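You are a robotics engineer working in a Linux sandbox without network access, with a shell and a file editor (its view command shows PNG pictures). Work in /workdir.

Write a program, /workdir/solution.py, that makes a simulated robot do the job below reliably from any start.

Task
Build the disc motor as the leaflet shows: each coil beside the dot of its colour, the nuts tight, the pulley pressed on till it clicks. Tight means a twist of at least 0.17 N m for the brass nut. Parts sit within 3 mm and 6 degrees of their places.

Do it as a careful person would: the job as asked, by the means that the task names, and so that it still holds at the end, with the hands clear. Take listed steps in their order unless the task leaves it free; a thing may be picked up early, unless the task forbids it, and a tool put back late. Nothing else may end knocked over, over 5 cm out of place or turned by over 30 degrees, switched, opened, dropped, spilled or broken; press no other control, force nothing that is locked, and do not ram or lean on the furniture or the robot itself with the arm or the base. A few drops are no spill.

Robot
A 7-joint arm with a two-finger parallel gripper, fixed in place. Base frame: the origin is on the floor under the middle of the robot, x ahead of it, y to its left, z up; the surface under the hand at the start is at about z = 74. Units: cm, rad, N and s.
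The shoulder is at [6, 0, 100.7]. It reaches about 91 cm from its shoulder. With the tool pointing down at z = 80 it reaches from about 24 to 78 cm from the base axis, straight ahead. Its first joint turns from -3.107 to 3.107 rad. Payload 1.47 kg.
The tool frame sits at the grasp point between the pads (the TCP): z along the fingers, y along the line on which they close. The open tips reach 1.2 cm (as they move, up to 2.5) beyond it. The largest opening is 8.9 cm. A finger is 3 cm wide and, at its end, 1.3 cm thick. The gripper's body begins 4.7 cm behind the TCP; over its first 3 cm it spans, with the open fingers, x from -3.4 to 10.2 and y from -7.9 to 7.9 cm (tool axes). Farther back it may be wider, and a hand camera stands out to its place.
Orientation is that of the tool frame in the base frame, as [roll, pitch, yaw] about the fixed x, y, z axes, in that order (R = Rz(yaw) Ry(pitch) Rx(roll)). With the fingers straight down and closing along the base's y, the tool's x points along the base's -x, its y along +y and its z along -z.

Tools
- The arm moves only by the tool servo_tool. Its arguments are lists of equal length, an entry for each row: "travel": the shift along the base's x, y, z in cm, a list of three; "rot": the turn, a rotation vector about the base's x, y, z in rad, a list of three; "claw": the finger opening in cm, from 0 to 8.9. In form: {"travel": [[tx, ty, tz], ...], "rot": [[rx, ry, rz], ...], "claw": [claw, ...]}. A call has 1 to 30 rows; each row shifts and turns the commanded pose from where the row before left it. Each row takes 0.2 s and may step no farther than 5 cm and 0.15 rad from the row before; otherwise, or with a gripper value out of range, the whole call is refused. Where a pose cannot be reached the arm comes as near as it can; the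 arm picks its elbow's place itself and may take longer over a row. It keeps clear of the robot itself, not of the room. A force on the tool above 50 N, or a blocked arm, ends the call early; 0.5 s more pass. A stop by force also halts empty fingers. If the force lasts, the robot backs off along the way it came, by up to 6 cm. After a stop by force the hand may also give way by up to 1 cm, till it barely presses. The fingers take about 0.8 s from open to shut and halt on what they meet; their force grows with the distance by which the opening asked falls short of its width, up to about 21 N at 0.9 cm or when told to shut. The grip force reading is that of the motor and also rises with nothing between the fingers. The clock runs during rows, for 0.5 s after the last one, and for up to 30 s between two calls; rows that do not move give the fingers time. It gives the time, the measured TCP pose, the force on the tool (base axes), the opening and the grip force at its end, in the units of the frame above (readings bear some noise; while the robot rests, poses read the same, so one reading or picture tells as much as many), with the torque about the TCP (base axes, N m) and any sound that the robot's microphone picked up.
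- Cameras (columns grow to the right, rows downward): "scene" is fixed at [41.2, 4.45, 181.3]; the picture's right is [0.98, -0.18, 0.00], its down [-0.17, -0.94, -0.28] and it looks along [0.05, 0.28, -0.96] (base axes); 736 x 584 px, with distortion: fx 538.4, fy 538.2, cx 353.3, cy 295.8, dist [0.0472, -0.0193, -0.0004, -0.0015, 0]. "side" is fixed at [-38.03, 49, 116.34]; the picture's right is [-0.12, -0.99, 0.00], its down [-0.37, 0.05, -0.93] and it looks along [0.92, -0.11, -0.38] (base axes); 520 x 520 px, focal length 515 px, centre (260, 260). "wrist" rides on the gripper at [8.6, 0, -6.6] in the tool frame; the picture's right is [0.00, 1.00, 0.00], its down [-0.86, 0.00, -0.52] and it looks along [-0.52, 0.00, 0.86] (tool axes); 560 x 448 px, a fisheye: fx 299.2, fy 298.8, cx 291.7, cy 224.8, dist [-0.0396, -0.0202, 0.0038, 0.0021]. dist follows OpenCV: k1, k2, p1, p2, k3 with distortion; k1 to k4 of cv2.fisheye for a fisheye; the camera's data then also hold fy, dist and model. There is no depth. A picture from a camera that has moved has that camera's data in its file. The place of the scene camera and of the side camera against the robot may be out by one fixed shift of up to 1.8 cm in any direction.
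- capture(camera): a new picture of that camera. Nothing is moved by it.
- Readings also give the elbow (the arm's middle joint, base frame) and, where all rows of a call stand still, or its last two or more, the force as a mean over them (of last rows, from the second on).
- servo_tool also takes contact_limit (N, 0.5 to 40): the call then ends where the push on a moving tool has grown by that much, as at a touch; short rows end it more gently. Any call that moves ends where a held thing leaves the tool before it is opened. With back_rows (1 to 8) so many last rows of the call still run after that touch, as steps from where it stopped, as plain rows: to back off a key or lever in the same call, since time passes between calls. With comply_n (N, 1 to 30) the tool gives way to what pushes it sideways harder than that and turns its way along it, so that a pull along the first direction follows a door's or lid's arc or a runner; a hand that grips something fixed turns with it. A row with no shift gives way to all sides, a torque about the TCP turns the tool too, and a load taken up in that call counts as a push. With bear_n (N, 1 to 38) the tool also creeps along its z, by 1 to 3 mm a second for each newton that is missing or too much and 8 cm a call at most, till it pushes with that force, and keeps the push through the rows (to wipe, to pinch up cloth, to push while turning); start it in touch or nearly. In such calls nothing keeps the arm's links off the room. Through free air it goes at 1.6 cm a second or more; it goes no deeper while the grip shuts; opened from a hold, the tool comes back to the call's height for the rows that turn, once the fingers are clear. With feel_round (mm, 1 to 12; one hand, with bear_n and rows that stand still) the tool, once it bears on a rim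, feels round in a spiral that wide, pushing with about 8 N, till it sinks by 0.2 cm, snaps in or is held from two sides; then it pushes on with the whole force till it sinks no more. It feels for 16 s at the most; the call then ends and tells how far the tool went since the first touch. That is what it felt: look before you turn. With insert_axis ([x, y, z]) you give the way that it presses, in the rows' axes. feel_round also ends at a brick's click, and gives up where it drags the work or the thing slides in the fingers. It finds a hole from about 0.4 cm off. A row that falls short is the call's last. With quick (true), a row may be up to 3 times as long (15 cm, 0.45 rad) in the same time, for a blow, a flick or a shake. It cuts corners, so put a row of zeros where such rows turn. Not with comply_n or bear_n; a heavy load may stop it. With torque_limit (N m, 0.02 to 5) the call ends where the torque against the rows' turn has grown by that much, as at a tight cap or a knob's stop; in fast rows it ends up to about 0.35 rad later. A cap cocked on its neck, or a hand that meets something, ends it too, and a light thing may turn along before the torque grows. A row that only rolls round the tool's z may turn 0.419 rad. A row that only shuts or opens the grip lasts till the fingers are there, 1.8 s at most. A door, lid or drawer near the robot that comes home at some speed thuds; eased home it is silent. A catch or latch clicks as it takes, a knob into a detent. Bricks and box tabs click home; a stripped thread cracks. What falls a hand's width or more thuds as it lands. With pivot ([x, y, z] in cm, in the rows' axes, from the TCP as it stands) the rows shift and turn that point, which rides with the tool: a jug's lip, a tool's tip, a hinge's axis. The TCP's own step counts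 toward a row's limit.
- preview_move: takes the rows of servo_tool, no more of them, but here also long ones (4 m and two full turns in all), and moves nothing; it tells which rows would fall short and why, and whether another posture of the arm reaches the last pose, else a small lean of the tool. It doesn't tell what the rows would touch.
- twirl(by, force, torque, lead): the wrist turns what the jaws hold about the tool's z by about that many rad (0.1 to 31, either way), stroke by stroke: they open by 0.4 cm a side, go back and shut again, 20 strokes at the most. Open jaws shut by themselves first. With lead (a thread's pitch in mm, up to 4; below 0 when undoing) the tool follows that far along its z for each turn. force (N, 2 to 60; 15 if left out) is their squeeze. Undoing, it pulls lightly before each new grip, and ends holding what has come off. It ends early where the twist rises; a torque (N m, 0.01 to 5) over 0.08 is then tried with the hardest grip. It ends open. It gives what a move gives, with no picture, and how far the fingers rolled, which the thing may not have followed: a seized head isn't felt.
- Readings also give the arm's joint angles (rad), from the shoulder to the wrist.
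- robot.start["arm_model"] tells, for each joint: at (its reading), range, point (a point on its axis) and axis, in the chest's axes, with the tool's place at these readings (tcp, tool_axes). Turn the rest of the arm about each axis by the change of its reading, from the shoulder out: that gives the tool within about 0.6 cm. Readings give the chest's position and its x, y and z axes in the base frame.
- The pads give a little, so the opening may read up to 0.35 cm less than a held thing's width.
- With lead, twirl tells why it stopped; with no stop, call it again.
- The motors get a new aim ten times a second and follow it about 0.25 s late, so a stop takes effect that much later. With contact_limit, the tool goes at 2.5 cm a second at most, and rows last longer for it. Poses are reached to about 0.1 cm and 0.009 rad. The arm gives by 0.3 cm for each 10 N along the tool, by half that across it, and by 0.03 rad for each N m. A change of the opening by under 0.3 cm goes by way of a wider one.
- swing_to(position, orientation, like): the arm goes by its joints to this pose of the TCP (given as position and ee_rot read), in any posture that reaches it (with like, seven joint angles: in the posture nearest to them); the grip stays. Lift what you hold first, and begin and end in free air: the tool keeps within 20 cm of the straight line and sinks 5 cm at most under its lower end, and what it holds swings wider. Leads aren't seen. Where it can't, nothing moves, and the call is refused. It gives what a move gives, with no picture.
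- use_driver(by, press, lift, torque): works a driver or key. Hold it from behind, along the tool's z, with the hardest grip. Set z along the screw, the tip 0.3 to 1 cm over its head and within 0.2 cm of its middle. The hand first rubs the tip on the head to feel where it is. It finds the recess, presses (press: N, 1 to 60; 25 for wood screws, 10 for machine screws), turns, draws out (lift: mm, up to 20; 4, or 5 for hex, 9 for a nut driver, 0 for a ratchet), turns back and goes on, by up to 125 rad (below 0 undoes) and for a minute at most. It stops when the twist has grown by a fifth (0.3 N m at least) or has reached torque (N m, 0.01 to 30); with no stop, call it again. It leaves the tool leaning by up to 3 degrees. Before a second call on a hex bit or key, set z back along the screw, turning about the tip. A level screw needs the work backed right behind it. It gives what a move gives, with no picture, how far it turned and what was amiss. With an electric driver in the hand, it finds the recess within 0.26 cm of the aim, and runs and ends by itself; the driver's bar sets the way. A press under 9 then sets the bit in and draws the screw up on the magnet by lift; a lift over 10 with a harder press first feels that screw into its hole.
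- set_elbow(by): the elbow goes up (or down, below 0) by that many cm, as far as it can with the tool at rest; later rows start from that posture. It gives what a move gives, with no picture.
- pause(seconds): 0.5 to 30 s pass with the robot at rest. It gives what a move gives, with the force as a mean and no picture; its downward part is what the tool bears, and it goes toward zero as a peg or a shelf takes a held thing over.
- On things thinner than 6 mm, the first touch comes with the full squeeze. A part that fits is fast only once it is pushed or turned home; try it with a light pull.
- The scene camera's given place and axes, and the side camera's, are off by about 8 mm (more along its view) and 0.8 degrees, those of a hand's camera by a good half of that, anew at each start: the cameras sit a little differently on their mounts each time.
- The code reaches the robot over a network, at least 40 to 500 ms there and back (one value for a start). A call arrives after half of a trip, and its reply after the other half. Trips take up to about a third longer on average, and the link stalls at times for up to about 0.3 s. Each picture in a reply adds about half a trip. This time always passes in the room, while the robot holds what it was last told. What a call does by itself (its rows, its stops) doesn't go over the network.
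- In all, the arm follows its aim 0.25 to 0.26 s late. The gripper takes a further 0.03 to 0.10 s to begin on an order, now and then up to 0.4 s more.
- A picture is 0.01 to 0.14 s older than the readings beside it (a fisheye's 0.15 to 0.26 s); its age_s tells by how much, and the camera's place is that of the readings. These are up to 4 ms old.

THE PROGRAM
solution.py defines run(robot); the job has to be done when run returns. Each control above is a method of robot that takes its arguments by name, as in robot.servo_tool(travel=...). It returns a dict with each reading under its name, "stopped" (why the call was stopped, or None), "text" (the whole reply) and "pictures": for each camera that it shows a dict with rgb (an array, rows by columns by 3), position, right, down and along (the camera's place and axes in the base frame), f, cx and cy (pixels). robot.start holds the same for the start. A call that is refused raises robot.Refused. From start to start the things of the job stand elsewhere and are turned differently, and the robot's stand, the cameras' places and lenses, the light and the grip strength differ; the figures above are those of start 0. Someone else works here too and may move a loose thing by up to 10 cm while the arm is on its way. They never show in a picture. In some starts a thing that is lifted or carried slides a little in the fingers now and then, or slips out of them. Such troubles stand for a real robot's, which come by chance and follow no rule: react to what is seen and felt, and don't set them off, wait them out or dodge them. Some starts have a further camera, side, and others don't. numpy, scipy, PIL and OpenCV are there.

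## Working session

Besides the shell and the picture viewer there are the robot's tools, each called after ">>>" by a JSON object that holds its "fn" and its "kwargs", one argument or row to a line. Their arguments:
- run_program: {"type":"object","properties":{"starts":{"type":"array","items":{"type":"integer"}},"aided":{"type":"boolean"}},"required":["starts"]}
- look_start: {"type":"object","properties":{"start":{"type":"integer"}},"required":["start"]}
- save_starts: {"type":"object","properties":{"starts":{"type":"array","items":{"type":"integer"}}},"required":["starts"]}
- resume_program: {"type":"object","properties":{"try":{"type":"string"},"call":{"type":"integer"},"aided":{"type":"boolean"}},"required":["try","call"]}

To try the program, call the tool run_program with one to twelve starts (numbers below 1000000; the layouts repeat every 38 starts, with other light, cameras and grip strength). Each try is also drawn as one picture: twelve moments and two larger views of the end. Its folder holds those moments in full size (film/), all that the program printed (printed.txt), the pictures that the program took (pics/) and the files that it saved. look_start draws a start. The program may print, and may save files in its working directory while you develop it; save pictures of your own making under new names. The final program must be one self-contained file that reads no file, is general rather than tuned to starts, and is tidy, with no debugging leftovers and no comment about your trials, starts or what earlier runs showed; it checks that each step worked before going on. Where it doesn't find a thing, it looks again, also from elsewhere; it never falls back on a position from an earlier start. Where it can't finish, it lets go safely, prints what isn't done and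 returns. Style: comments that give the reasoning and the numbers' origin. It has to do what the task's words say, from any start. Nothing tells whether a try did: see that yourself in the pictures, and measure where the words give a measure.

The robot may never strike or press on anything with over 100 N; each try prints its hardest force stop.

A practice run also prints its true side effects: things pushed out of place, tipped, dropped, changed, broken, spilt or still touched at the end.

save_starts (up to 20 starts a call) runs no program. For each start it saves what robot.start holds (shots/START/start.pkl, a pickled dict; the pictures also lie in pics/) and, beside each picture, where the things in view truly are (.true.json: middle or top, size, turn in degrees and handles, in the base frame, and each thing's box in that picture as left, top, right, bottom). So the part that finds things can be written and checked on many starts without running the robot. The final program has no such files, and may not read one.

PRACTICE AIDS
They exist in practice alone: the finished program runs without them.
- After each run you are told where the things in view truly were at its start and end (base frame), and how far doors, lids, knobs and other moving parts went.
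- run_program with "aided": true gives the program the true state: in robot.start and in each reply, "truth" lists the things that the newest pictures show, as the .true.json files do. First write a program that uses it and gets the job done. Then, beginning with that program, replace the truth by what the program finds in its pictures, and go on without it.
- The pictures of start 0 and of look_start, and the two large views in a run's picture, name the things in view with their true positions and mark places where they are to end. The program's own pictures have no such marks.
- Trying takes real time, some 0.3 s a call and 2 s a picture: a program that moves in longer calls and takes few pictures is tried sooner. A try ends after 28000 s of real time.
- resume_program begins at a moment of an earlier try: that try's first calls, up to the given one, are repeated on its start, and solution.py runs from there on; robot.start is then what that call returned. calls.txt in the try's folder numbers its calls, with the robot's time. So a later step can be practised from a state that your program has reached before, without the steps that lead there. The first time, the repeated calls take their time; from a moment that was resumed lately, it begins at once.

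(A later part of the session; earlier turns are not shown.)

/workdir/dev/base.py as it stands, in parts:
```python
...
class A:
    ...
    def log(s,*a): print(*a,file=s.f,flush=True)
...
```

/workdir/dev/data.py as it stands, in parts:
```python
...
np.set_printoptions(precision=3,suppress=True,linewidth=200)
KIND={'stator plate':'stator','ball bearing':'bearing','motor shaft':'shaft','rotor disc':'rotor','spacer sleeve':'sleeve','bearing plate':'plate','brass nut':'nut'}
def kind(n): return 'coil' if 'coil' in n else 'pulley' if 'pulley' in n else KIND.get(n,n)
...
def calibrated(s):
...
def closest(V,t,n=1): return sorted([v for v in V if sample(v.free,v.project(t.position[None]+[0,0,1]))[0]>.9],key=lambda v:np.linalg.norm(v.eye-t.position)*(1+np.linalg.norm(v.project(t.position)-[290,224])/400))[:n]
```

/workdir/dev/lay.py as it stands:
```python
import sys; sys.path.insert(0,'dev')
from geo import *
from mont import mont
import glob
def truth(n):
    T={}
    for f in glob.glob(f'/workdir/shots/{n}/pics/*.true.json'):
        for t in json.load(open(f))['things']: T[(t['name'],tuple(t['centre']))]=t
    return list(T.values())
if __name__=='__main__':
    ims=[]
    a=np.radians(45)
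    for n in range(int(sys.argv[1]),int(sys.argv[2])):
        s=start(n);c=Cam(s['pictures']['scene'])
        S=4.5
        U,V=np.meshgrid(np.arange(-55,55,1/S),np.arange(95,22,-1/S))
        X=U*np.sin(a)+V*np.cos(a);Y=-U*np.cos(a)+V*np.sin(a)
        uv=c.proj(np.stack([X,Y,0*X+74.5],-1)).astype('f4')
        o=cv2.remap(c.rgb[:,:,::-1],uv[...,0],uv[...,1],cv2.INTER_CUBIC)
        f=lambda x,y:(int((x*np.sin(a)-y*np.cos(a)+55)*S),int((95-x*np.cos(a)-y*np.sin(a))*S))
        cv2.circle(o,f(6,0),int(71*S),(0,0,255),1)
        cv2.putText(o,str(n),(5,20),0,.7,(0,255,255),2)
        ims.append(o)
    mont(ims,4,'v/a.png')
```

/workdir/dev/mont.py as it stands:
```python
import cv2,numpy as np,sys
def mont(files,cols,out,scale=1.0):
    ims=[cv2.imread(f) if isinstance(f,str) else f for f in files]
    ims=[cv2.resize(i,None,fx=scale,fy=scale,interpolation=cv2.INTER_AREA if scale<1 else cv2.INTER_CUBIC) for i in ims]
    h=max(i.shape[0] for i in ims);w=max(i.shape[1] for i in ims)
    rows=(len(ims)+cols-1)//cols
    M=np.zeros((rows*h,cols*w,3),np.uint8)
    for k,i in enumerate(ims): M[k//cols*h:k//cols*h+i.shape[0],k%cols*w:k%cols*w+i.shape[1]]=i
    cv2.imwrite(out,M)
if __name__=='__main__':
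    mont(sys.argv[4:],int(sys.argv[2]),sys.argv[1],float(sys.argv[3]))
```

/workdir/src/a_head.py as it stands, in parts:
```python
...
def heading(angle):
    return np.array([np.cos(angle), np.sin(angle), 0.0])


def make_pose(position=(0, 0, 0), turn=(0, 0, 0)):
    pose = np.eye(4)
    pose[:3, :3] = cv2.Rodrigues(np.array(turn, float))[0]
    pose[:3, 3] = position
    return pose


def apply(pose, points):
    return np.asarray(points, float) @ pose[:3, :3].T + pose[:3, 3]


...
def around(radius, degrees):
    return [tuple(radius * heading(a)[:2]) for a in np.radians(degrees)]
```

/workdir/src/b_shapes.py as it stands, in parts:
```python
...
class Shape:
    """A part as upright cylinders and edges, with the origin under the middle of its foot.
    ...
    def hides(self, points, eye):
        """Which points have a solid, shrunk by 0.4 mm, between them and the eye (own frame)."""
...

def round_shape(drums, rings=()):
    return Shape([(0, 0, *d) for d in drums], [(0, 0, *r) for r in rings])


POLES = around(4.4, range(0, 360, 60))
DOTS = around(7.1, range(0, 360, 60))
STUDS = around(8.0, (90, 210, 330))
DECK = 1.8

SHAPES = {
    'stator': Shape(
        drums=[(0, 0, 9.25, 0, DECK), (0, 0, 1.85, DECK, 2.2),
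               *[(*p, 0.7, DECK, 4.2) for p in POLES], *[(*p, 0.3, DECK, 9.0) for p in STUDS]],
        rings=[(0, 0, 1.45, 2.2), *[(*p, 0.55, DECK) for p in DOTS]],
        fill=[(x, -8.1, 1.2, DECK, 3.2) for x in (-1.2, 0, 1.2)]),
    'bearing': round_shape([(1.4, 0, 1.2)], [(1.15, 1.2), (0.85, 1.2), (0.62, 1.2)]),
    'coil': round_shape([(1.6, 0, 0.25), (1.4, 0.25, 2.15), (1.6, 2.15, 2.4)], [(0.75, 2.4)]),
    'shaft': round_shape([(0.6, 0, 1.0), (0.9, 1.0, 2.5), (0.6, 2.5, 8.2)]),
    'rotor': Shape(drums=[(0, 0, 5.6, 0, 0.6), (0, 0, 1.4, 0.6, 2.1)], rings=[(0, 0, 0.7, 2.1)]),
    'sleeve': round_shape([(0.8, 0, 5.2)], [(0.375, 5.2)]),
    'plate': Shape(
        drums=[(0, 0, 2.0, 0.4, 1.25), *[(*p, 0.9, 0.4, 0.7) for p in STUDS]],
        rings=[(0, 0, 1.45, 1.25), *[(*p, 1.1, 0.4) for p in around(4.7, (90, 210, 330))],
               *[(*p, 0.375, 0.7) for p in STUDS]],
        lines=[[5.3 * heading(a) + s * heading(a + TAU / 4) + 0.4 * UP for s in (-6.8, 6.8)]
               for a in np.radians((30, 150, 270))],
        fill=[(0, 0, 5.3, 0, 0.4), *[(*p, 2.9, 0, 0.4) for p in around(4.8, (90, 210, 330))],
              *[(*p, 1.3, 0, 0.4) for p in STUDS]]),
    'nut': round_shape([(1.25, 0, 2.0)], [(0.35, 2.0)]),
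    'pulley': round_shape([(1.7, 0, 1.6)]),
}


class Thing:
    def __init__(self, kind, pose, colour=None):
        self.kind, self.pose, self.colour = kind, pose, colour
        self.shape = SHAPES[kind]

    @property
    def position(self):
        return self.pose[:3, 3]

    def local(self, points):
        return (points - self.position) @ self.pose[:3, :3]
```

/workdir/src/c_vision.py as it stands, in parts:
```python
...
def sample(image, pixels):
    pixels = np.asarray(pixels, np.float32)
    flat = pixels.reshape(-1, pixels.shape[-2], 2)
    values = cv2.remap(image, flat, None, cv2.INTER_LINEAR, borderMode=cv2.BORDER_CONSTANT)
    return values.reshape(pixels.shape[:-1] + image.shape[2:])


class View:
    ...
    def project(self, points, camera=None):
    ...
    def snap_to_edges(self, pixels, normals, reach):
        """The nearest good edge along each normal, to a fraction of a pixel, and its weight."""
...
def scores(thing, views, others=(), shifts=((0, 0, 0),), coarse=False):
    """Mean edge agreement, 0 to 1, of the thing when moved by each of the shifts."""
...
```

View /workdir/v/a.png

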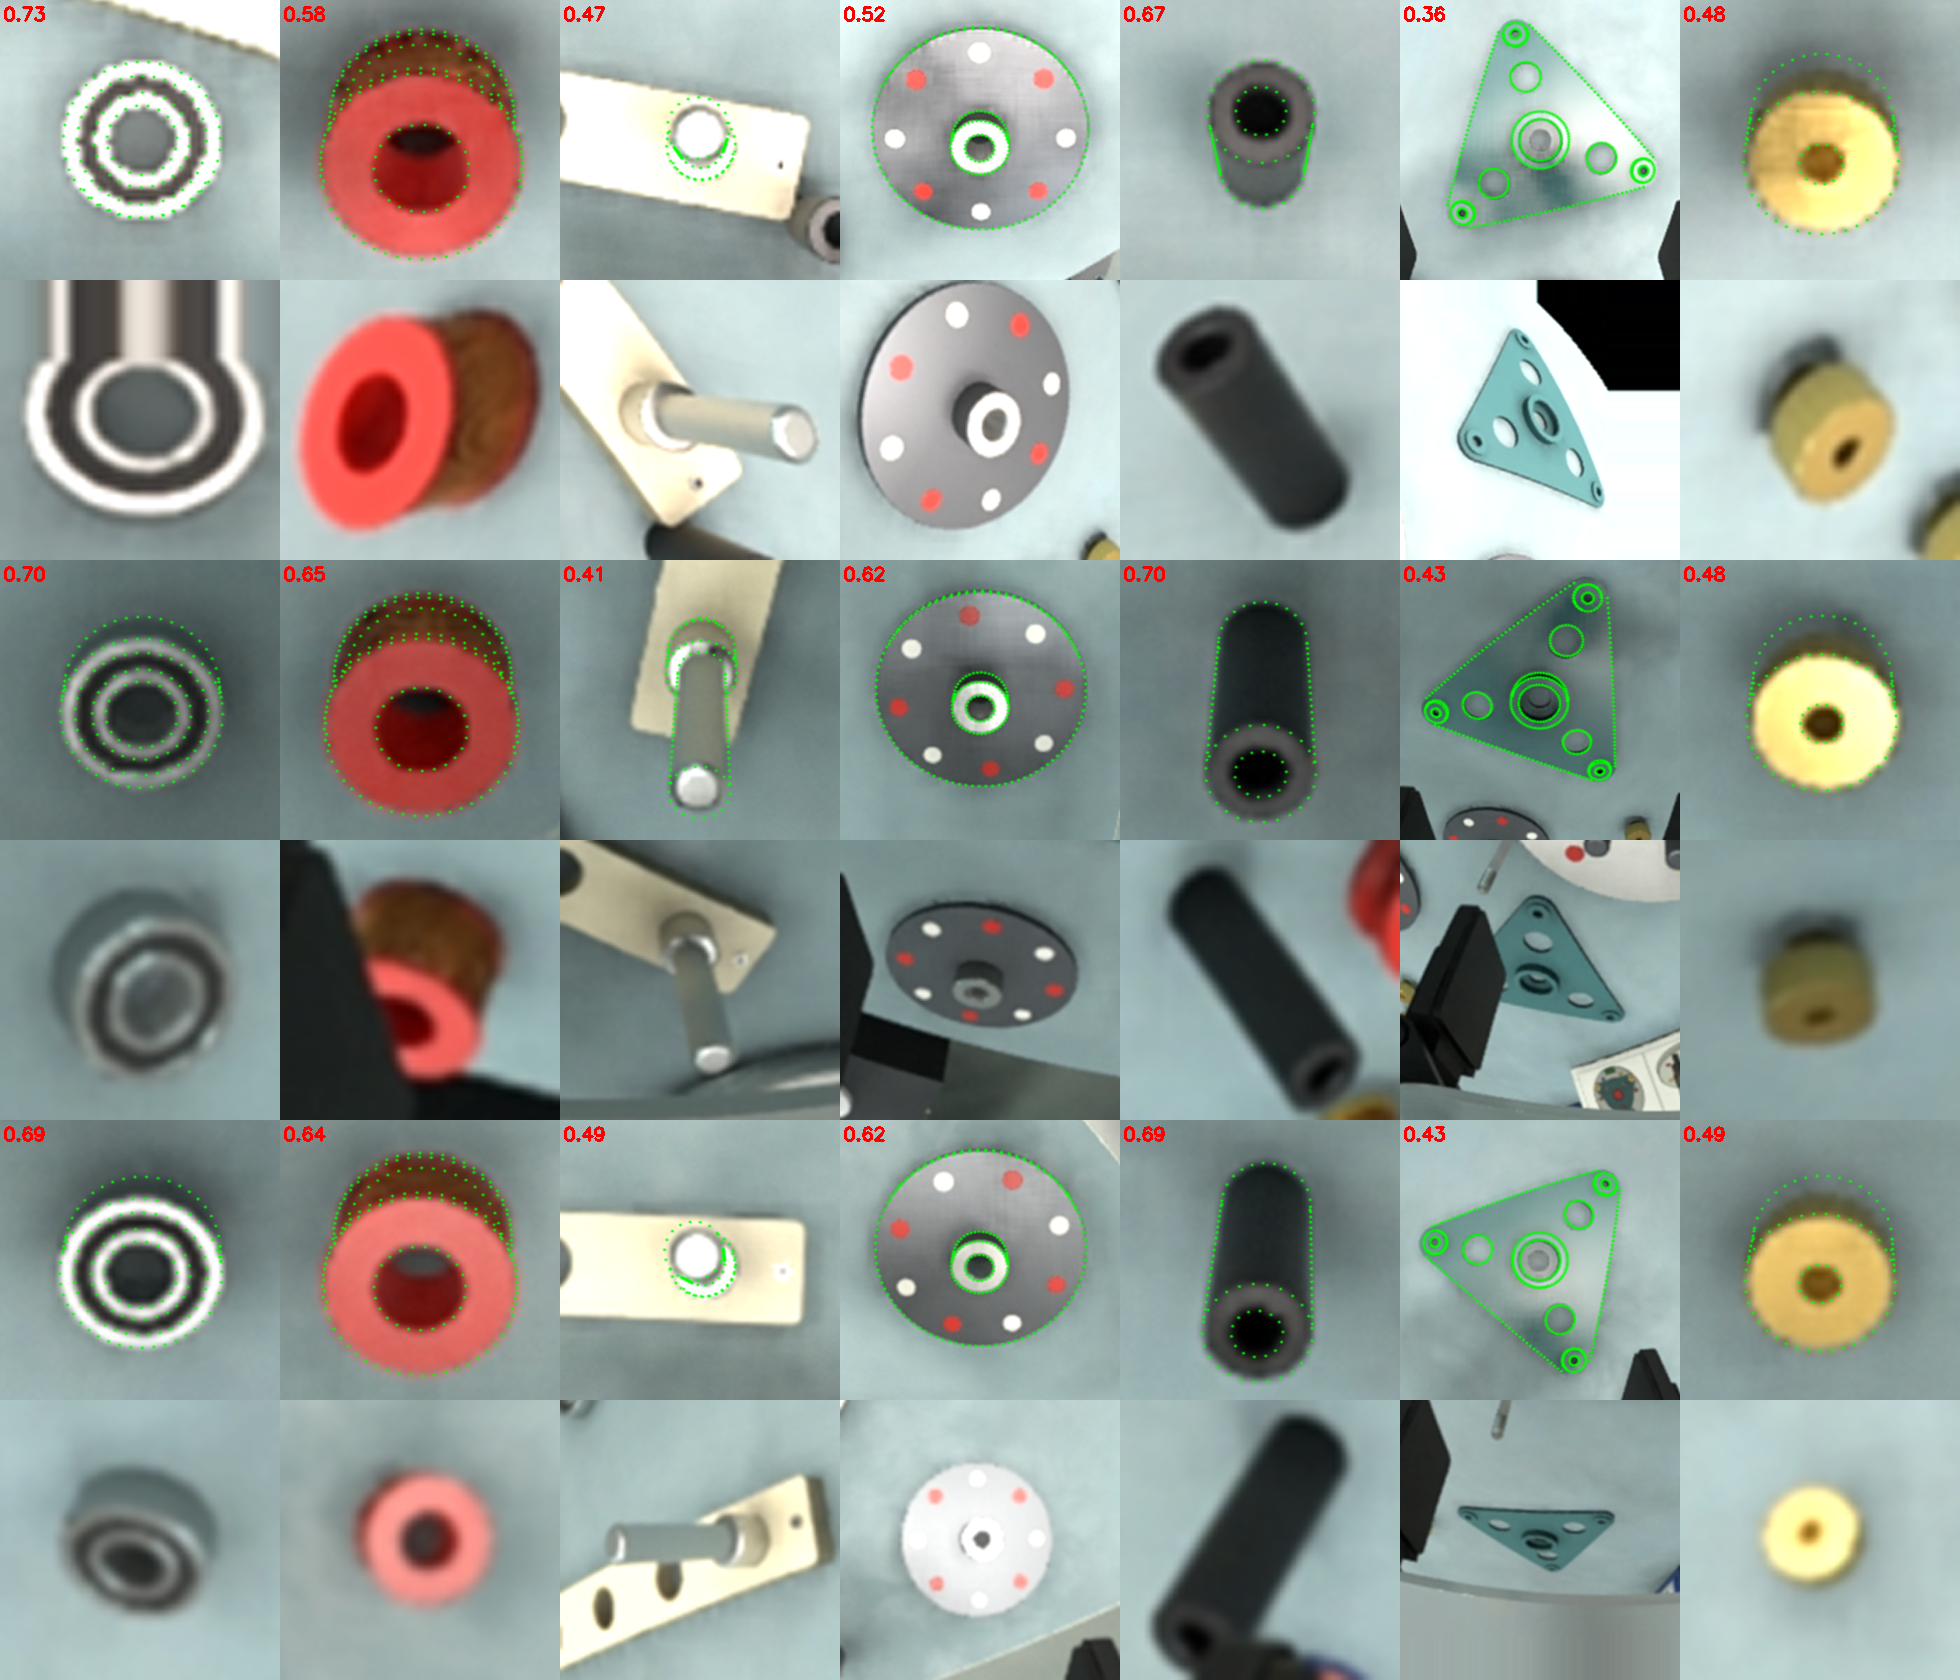

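```bash
cd /workdir; cat > dev/dims.py <<'E'
from data import *
DATA={s:calibrated(s) for s in (1,4,14,22,25,34)}
def instances(k,nv=4):
    out=[]
    for s,(V,T) in DATA.items():
        V=[v for i,v in enumerate(V) if not (s==25 and i==5)]
        for t in T:
            if t.kind==k:
                t.shape=SHAPES[k];vs=[v for v in closest(V,t,nv) if np.linalg.norm(v.eye-t.position)<36]
                if vs: fit(t,vs,T,LEVEL_AND_YAW if k in('plate','stator') else LEVEL);out.append((t,vs,T))
    return out
def circle(I,centres,r,z,reach=2,fixz=False):
    x=np.array([r,z,0.]);a=np.linspace(0,TAU,48,endpoint=False);U=np.c_[np.cos(a),np.sin(a),0*a];Tg=np.c_[-np.sin(a),np.cos(a),0*a]
    C=np.repeat(np.c_[np.array(centres,float),np.zeros(len(centres))],48,0);U=np.tile(U,(len(centres),1));Tg=np.tile(Tg,(len(centres),1));E=C/(np.linalg.norm(C,axis=1,keepdims=True)+1e-9)
    pts=lambda x:C+E*x[2]+U*x[0]+UP*x[1]
    for it in range(3):
        M=[]
        for t,vs,T in I:
            for v in vs:
                P0=pts([r,z,0]);ok=~t.shape.hides(P0+(t.local(v.eye)-P0)*.004,t.local(v.eye));P=pts(x)[ok]
                if ok.sum()<3: continue
                uv=v.project(apply(t.pose,P));al=v.project(apply(t.pose,P+.01*Tg[ok]))-uv;al/=np.linalg.norm(al,axis=1,keepdims=True);N=al[:,::-1]*[1,-1]
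                M.append((t,v,ok,N,*v.snap_to_edges(uv,N,reach)))
        if not M: return None
        f=lambda x:np.concatenate([w*((v.project(apply(t.pose,pts(x)[ok]))-e)*N).sum(1) for t,v,ok,N,e,w in M]+[[x[2]*.1,(x[1]-z)*(1000 if fixz else 1)]])
        x=least_squares(f,x,loss='cauchy',f_scale=.5).x
    w=np.concatenate([m[-1] for m in M]);return x,round(float(w.mean()),2),round(float(np.median(abs(f(x)[:-2][w>.5]))),2)
if __name__=='__main__':
    SHAPES['nut']=round_shape([(.8,0,.7),(1.25,.7,2.0)],[(.35,2.)])
    SHAPES['shaft']=round_shape([(0.9, 1.0, 2.5), (0.6, 2.5, 8.0)],[(.47,8.2)])
    for k in sys.argv[1:]:
        I=instances(k);S=SHAPES[k];G={}
        for x,y,r,z in S.rings+[(x,y,r,z) for x,y,r,*e in S.drums for z in e]: G.setdefault((round(np.hypot(x,y),2),r,z),[]).append((x,y))
        print(k,len(I),np.round([scores(t,vs,T)[0] for t,vs,T in I],2).min(),np.mean([scores(t,vs,T)[0] for t,vs,T in I]).round(2))
        for (R,r,z),c in G.items(): print('  ',R,r,z,circle(I,c,r,z))
E
python3 dev/dims.py stator bearing coil shaft rotor sleeve plate nut
```

```text
stator 6 0.55 0.57
   0.0 1.45 2.2 (array([1.444, 2.38 , 0.   ]), 0.85, 0.47)
   7.1 0.55 1.8 (array([0.58 , 1.816, 0.029]), 0.96, 0.24)
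   0.0 9.25 0.0 (array([ 9.269, -0.805,  0.   ]), 0.57, 0.26)
   0.0 9.25 1.8 (array([9.211, 1.751, 0.   ]), 0.93, 0.25)
   0.0 1.85 1.8 (array([1.915, 1.973, 0.   ]), 0.64, 0.24)
   0.0 1.85 2.2 (array([1.787, 2.184, 0.   ]), 0.43, 0.21)
   4.4 0.7 1.8 (array([0.682, 1.84 , 0.017]), 0.97, 0.22)
   4.4 0.7 4.2 (array([0.66 , 4.306, 0.015]), 0.88, 0.44)
   8.0 0.3 1.8 (array([0.274, 1.831, 0.03 ]), 0.89, 0.23)
   8.0 0.3 9.0 (array([ 0.271,  9.021, -0.019]), 0.5, 0.53)
bearing 12 0.5 0.58
   0.0 1.15 1.2 (array([1.143, 1.217, 0.   ]), 0.95, 0.33)
   0.0 0.85 1.2 (array([0.828, 1.202, 0.   ]), 0.9, 0.29)
   0.0 0.62 1.2 (array([0.596, 1.207, 0.   ]), 0.89, 0.31)
   0.0 1.4 0.0 (array([1.408, 0.064, 0.   ]), 0.8, 0.33)
   0.0 1.4 1.2 (array([1.386, 1.169, 0.   ]), 0.84, 0.32)
coil 36 0.52 0.59
   0.0 0.75 2.4 (array([0.75 , 2.412, 0.   ]), 0.91, 0.33)
   0.0 1.6 0.0 (array([1.581, 0.038, 0.   ]), 0.9, 0.39)
   0.0 1.6 0.25 (array([1.586, 0.051, 0.   ]), 0.87, 0.4)
   0.0 1.4 0.25 (array([1.584, 0.325, 0.   ]), 0.79, 0.71)
   0.0 1.4 2.15 None
   0.0 1.6 2.15 (array([1.588, 2.381, 0.   ]), 0.87, 0.37)
   0.0 1.6 2.4 (array([1.588, 2.382, 0.   ]), 0.86, 0.35)
shaft 6 0.36 0.41
   0.0 0.47 8.2 (array([0.485, 8.158, 0.   ]), 0.54, 0.54)
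   0.0 0.9 1.0 (array([0.891, 1.051, 0.   ]), 0.89, 0.41)
   0.0 0.9 2.5 (array([0.863, 2.613, 0.   ]), 0.64, 0.52)
   0.0 0.6 2.5 (array([0.575, 2.567, 0.   ]), 0.68, 0.52)
   0.0 0.6 8.0 (array([0.527, 8.116, 0.   ]), 0.5, 0.49)
rotor 6 0.49 0.56
   0.0 0.7 2.1 (array([0.681, 2.092, 0.   ]), 0.91, 0.5)
   0.0 5.6 0.0 (array([5.563, 0.207, 0.   ]), 0.93, 0.38)
   0.0 5.6 0.6 (array([5.574, 0.697, 0.   ]), 0.86, 0.38)
   0.0 1.4 0.6 (array([1.407, 0.736, 0.   ]), 0.88, 0.42)
   0.0 1.4 2.1 (array([1.384, 2.077, 0.   ]), 0.94, 0.47)
sleeve 18 0.38 0.57
   0.0 0.375 5.2 (array([0.393, 5.182, 0.   ]), 0.73, 0.5)
   0.0 0.8 0.0 (array([0.778, 0.072, 0.   ]), 0.93, 0.37)
   0.0 0.8 5.2 (array([0.786, 5.179, 0.   ]), 0.7, 0.47)
plate 6 0.38 0.44
   0.0 1.45 1.25 (array([1.487, 1.147, 0.   ]), 0.86, 0.41)
   4.7 1.1 0.4 (array([ 1.194,  0.405, -0.089]), 0.73, 0.34)
   8.0 0.375 0.7 (array([0.376, 0.692, 0.019]), 0.74, 0.35)
   0.0 2.0 0.4 (array([1.994, 0.461, 0.   ]), 0.86, 0.3)
   0.0 2.0 1.25 (array([1.958, 1.204, 0.   ]), 0.65, 0.35)
   8.0 0.9 0.4 (array([0.896, 0.356, 0.003]), 0.6, 0.39)
   8.0 0.9 0.7 (array([0.835, 0.691, 0.02 ]), 0.51, 0.38)
nut 6 0.48 0.54
   0.0 0.35 2.0 (array([0.336, 1.947, 0.   ]), 0.95, 0.34)
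   0.0 0.8 0.0 (array([0.854, 0.162, 0.   ]), 0.71, 0.28)
   0.0 0.8 0.7 None
   0.0 1.25 0.7 (array([1.238, 0.846, 0.   ]), 0.77, 0.37)
   0.0 1.25 2.0 (array([1.186, 1.924, 0.   ]), 0.97, 0.36)
```

```bash
cd /workdir; cat > dev/t.py <<'E'
from data import *
def side(v,xy,z0,z1,w,s=50,gain=1.3):
    d=np.array(xy)-v.eye[:2];d/=np.linalg.norm(d);e=np.array([d[1],-d[0]])
    U,Z=np.meshgrid(np.arange(-w,w,1/s),np.arange(z1,z0,-1/s));uv=v.project(np.stack([xy[0]+U*e[0],xy[1]+U*e[1],Z],-1)).astype('f4')
    o=cv2.remap(v.raw[:,:,::-1],uv,None,cv2.INTER_CUBIC);o=np.clip(o*gain,0,255).astype('u1')
    for z in np.arange(np.ceil(z0),z1,1):
        y=int((z1-z)*s);cv2.line(o,(0,y),(30,y),(0,255,0),1);cv2.line(o,(o.shape[1]//2-10,y),(o.shape[1]//2+10,y),(0,255,0),1);cv2.putText(o,str(int(z)),(0,y),0,.5,(0,0,255))
    return o
def top(v,c,z,w,h,s,yaw=0):
    X,Y=np.meshgrid(np.arange(-w,w,1/s),np.arange(h,-h,-1/s));uv=v.project(apply(make_pose([*c,z],[0,0,yaw]),np.stack([X,Y,0*X],-1))).astype('f4')
    o=cv2.remap(v.raw[:,:,::-1],uv,None,cv2.INTER_CUBIC)
    for u in range(-int(w),int(w)+1):
        for q in range(-int(h),int(h)+1): cv2.circle(o,(int((u+w)*s),int((h-q)*s)),1+(u%5==0 and q%5==0),(0,0,255),-1)
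    return o
if __name__=='__main__':
  V,T=calibrated(4);st=[t for t in T if t.kind=='stator'][0];sh=[t for t in T if t.kind=='shaft'][0]
  ims=[]
  for v in V:
    if v.tag in('rotor disc','yellow pole coil'):
        d=(v.eye-st.position)[:2];d/=np.linalg.norm(d);ims.append(side(v,st.position[:2]+9.2*d,72,80,6))
  v=[v for v in V if v.tag=='motor shaft'][0]
  a=top(v,sh.position[:2]+7*heading(np.radians(135))[:2],75.1,15,5,40,np.radians(-45))
  V2,T2=calibrated(34);sh=[t for t in T2 if t.kind=='shaft'][0];v=[v for v in V2 if v.tag=='motor shaft'][0]
  b=top(v,sh.position[:2]+7*heading(np.radians(135))[:2],75.2,15,5,40,np.radians(-45))
  cv2.imwrite('v/a.png',np.vstack([np.hstack(ims),a,b]))
E
python3 dev/t.py; python3 - <<'E'
import sys;sys.path.insert(0,'/workdir/dev')
from lay import truth
print({t['name'] for n in range(38) for t in truth(n)})
E
```

```text
{'brass nut', 'spacer sleeve', 'yellow pole coil', 'red pole coil', 'stator plate', 'blue pole coil', 'bearing plate', 'motor shaft', 'ball bearing', 'rotor disc'}
```

View /workdir/v/a.png

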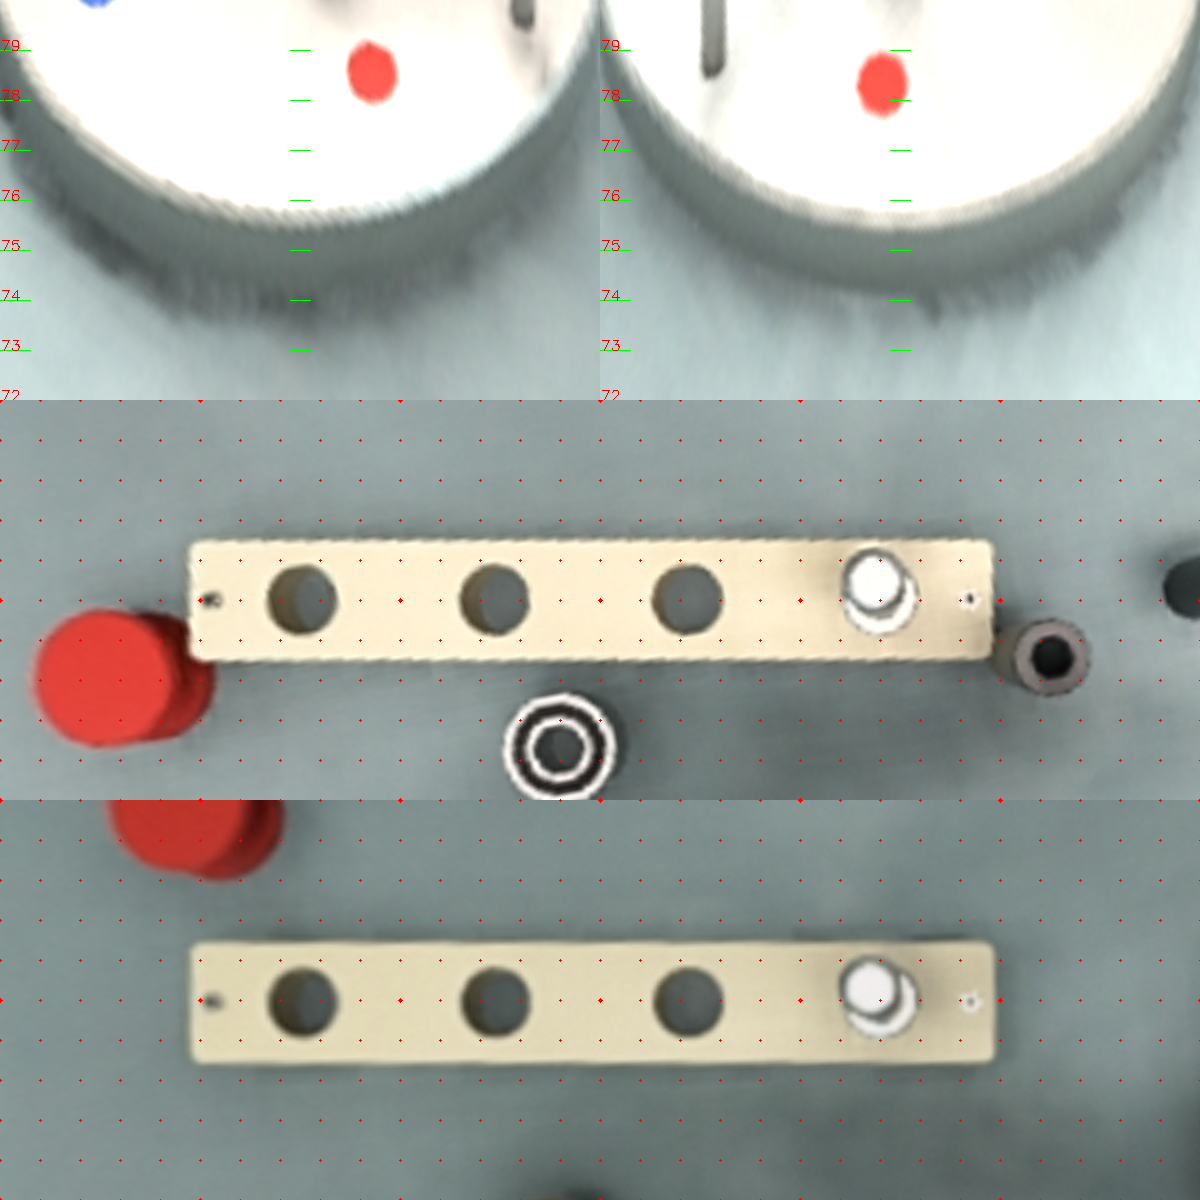

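```bash
cd /workdir; python3 - <<'E'
s=open('src/b_shapes.py').read()
a=s.index("SHAPES = {");b=s.index("class Thing")
s=s[:a]+'''SHAPES = {
    'stator': Shape(
        drums=[*[(*p, 0.68, DECK, 4.25) for p in POLES], *[(*p, 0.29, DECK, 9.0) for p in STUDS]],
        rings=[(0, 0, 9.2, DECK), (0, 0, 1.45, 2.35), *[(*p, 0.57, DECK) for p in DOTS]],
        fill=[(0, 0, 9.2, 0, DECK), (0, 0, 1.85, DECK, 2.3),
              *[(x, -8.1, 1.2, DECK, 3.2) for x in (-1.2, 0, 1.2)]]),  # the terminal block
    'bearing': Shape([(0, 0, 1.39, 0, 1.2)], [(0, 0, r, 1.2) for r in (1.15, 0.83, 0.6)]),
    'coil': Shape([(0, 0, 1.59, 0, 2.4)], [(0, 0, 0.75, 2.4)]),
    'shaft': Shape([(0, 0, 0.89, 1.05, 2.55), (0, 0, 0.59, 2.55, 8.05)], [(0, 0, 0.48, 8.2)],
                   fill=[(0, 0, 0.6, 0, 1.05)]),
    'rotor': Shape([(0, 0, 5.58, 0.1, 0.7), (0, 0, 1.39, 0.7, 2.1)], [(0, 0, 0.68, 2.1)]),
    'sleeve': Shape([(0, 0, 0.79, 0, 5.2)], [(0, 0, 0.39, 5.2)]),
    'plate': Shape(
        drums=[(0, 0, 1.98, 0.4, 1.2), *[(*p, 0.87, 0.4, 0.7) for p in STUDS]],
        rings=[(0, 0, 1.48, 1.2), *[(*p, 1.19, 0.4) for p in around(4.6, (90, 210, 330))],
               *[(*p, 0.375, 0.7) for p in STUDS]],
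        lines=[[5.2 * heading(a) + s * heading(a + TAU / 4) + 0.4 * UP for s in (-6.8, 6.8)]
               for a in np.radians((30, 150, 270))],
        fill=[(0, 0, 5.2, 0, 0.4), *[(*p, 2.8, 0, 0.4) for p in around(4.8, (90, 210, 330))],
              *[(*p, 1.2, 0, 0.4) for p in STUDS]]),
    'nut': Shape([(0, 0, 0.85, 0.1, 0.8), (0, 0, 1.22, 0.8, 1.95)], [(0, 0, 0.34, 1.97)]),
    'pulley': Shape([(0, 0, 1.69, 0, 1.6)]),
    'rack': Shape(
        rings=[(x, 0, 0.88, 1.15) for x in RACK_HOLES],
        lines=[[(-10, y, 1.15), (10, y, 1.15)] for y in (-1.5, 1.5)]
        + [[(x, -1.4, 1.15), (x, 1.4, 1.15)] for x in (-10.05, 10.05)],
        fill=[(x, y, 0.75, 0, 1.15) for x in np.linspace(-9.4, 9.4, 24) for y in (-0.8, 0.8)]),
}


'''+s[b:]
s=s.replace('''def round_shape(drums, rings=()):
    return Shape([(0, 0, *d) for d in drums], [(0, 0, *r) for r in rings])


''','').replace("DECK = 1.8\n","DECK = 1.8\nRACK_HOLES = (-7.2, -2.4, 2.4, 7.2)\n")
open('src/b_shapes.py','w').write(s)
E
cat > dev/t2.py <<'E'
from data import *
from t import top
R={};ims=[]
for s in (1,4,14,22,25,34):
    V,T=calibrated(s);st=[t for t in T if t.kind=='stator'][0];sh=[t for t in T if t.kind=='shaft'][0]
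    ring=lambda r,z,n=24:np.c_[r*np.cos(np.arange(n)*TAU/n),r*np.sin(np.arange(n)*TAU/n),np.full(n,z)]
    ch=lambda c:np.stack([np.log((c[...,0]+5)/(c[...,1]+5)),np.log((c[...,2]+5)/(c[...,1]+5)),np.log(c[...,1]+5)],-1)
    c0=np.median(np.vstack([ch(sample(v.rgb,v.project(apply(st.pose,ring(13,0,90))))) for v in V if v.tag=='cal']),0)
    M=[]
    for v in V:
        c=ch(v.rgb);m=(np.linalg.norm(c[...,:2]-c0[:2],axis=2)<.06)&(v.free>0);mat=np.median(c[m],0);M.append(mat)
        if v.tag=='survey' and len(M)in(2,4) and s in (1,4,25,34):
            d=c-mat;ims.append(np.clip(np.dstack([128+d[...,1]*500,128+d[...,2]*100,128+d[...,0]*500]),0,255).astype('u1'))
        items=[(t.kind if t.kind!='coil' else t.colour,t,{'coil':ring(1.2,2.4),'bearing':ring(1,1.2),'shaft':ring(.2,8.2),'rotor':ring(3,.7),'sleeve':ring(.6,5.2),'plate':ring(2.8,.4),'nut':ring(.8,2),'stator':ring(8.5,1.8)}[t.kind]) for t in T]
        items+=[('dot%d'%(k%3),st,ring(.25,1.8)+[*DOTS[k],0]) for k in range(6)]+[('block',st,np.array([[x,-7.5,3] for x in(-1.5,-.5,.5,1.5)])),('bearing outer',[t for t in T if t.kind=='bearing'][0],ring(1.27,1.2))]
        for n,t,P in items:
            uv=v.project(apply(t.pose,P))
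            if sample(v.free,uv).min()>.9 and (t.position-v.eye)[2]/np.linalg.norm(t.position-v.eye)<-.7: R.setdefault(n,[]).append(np.median(ch(sample(v.rgb,uv)),0)-mat)
    print(s,c0,np.ptp(M,axis=0))
for n,a in R.items(): print(n,len(a),*np.percentile(a,[3,25,50,75,97],axis=0).T.round(2))
mont(ims,4,'v/a.png',.8)
E
python3 dev/t2.py
```

```text
1 [-0.171  0.028  4.848] [0.011 0.006 0.276]
4 [-0.086 -0.008  5.242] [0.016 0.039 0.423]
14 [-0.15  -0.003  4.944] [0.015 0.005 0.278]
22 [-0.115  0.007  4.951] [0.015 0.008 0.244]
25 [-0.345  0.106  4.926] [0.006 0.004 0.167]
34 [-0.123 -0.012  4.957] [0.014 0.007 0.216]
red 62 [0.66 0.88 1.07 1.19 1.4 ] [-0.17 -0.11 -0.08 -0.06 -0.04] [-1.02 -0.83 -0.66 -0.47 -0.21]
yellow 70 [0.1  0.24 0.27 0.29 0.31] [-1.65 -1.21 -0.97 -0.78 -0.58] [0.15 0.26 0.31 0.36 0.44]
blue 52 [-0.44 -0.33 -0.22 -0.09 -0.01] [0.33 0.41 0.49 0.56 0.61] [-0.47 -0.34 -0.26 -0.16 -0.03]
bearing 76 [0.05 0.08 0.11 0.13 0.15] [-0.04 -0.03 -0.02 -0.02 -0.  ] [-0.99 -0.76 -0.58 -0.38 -0.08]
shaft 36 [0.05 0.08 0.1  0.13 0.15] [-0.06 -0.04 -0.03 -0.03  0.01] [-0.28 -0.09  0.01  0.35  0.53]
sleeve 97 [0.   0.04 0.08 0.11 0.15] [-0.06 -0.01 -0.01 -0.    0.01] [-1.26 -1.04 -0.85 -0.7  -0.34]
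bearing outer 38 [0.03 0.06 0.09 0.12 0.15] [-0.03 -0.03 -0.02 -0.01 -0.01] [-0.43 -0.24 -0.1   0.15  0.41]
dot0 87 [0.46 0.72 0.86 1.05 1.39] [-0.15 -0.1  -0.08 -0.06 -0.02] [-1.15 -0.78 -0.57 -0.35 -0.07]
dot1 87 [0.09 0.25 0.27 0.29 0.3 ] [-1.38 -1.11 -0.8  -0.61 -0.3 ] [-0.14  0.17  0.26  0.33  0.42]
dot2 85 [-0.48 -0.27 -0.14 -0.04  0.06] [0.22 0.36 0.44 0.54 0.65] [-0.71 -0.47 -0.32 -0.19  0.1 ]
block 42 [-0.62 -0.46 -0.34 -0.23 -0.09] [-0.59 -0.49 -0.42 -0.35 -0.23] [-0.47 -0.17 -0.07  0.02  0.2 ]
rotor 26 [0.08 0.09 0.1  0.11 0.11] [0.   0.01 0.01 0.02 0.02] [-0.68 -0.51 -0.34 -0.13  0.19]
plate 23 [-0.3  -0.28 -0.25 -0.1   0.02] [-0.02 -0.01 -0.01 -0.01 -0.  ] [-0.48 -0.41 -0.35 -0.26 -0.02]
nut 26 [0.1  0.14 0.22 0.28 0.31] [-0.56 -0.52 -0.44 -0.14 -0.02] [-0.22  0.08  0.22  0.49  0.67]
stator 30 [0.09 0.12 0.13 0.14 0.16] [-0.06 -0.04 -0.04 -0.04 -0.02] [0.03 0.13 0.26 0.38 0.46]
```

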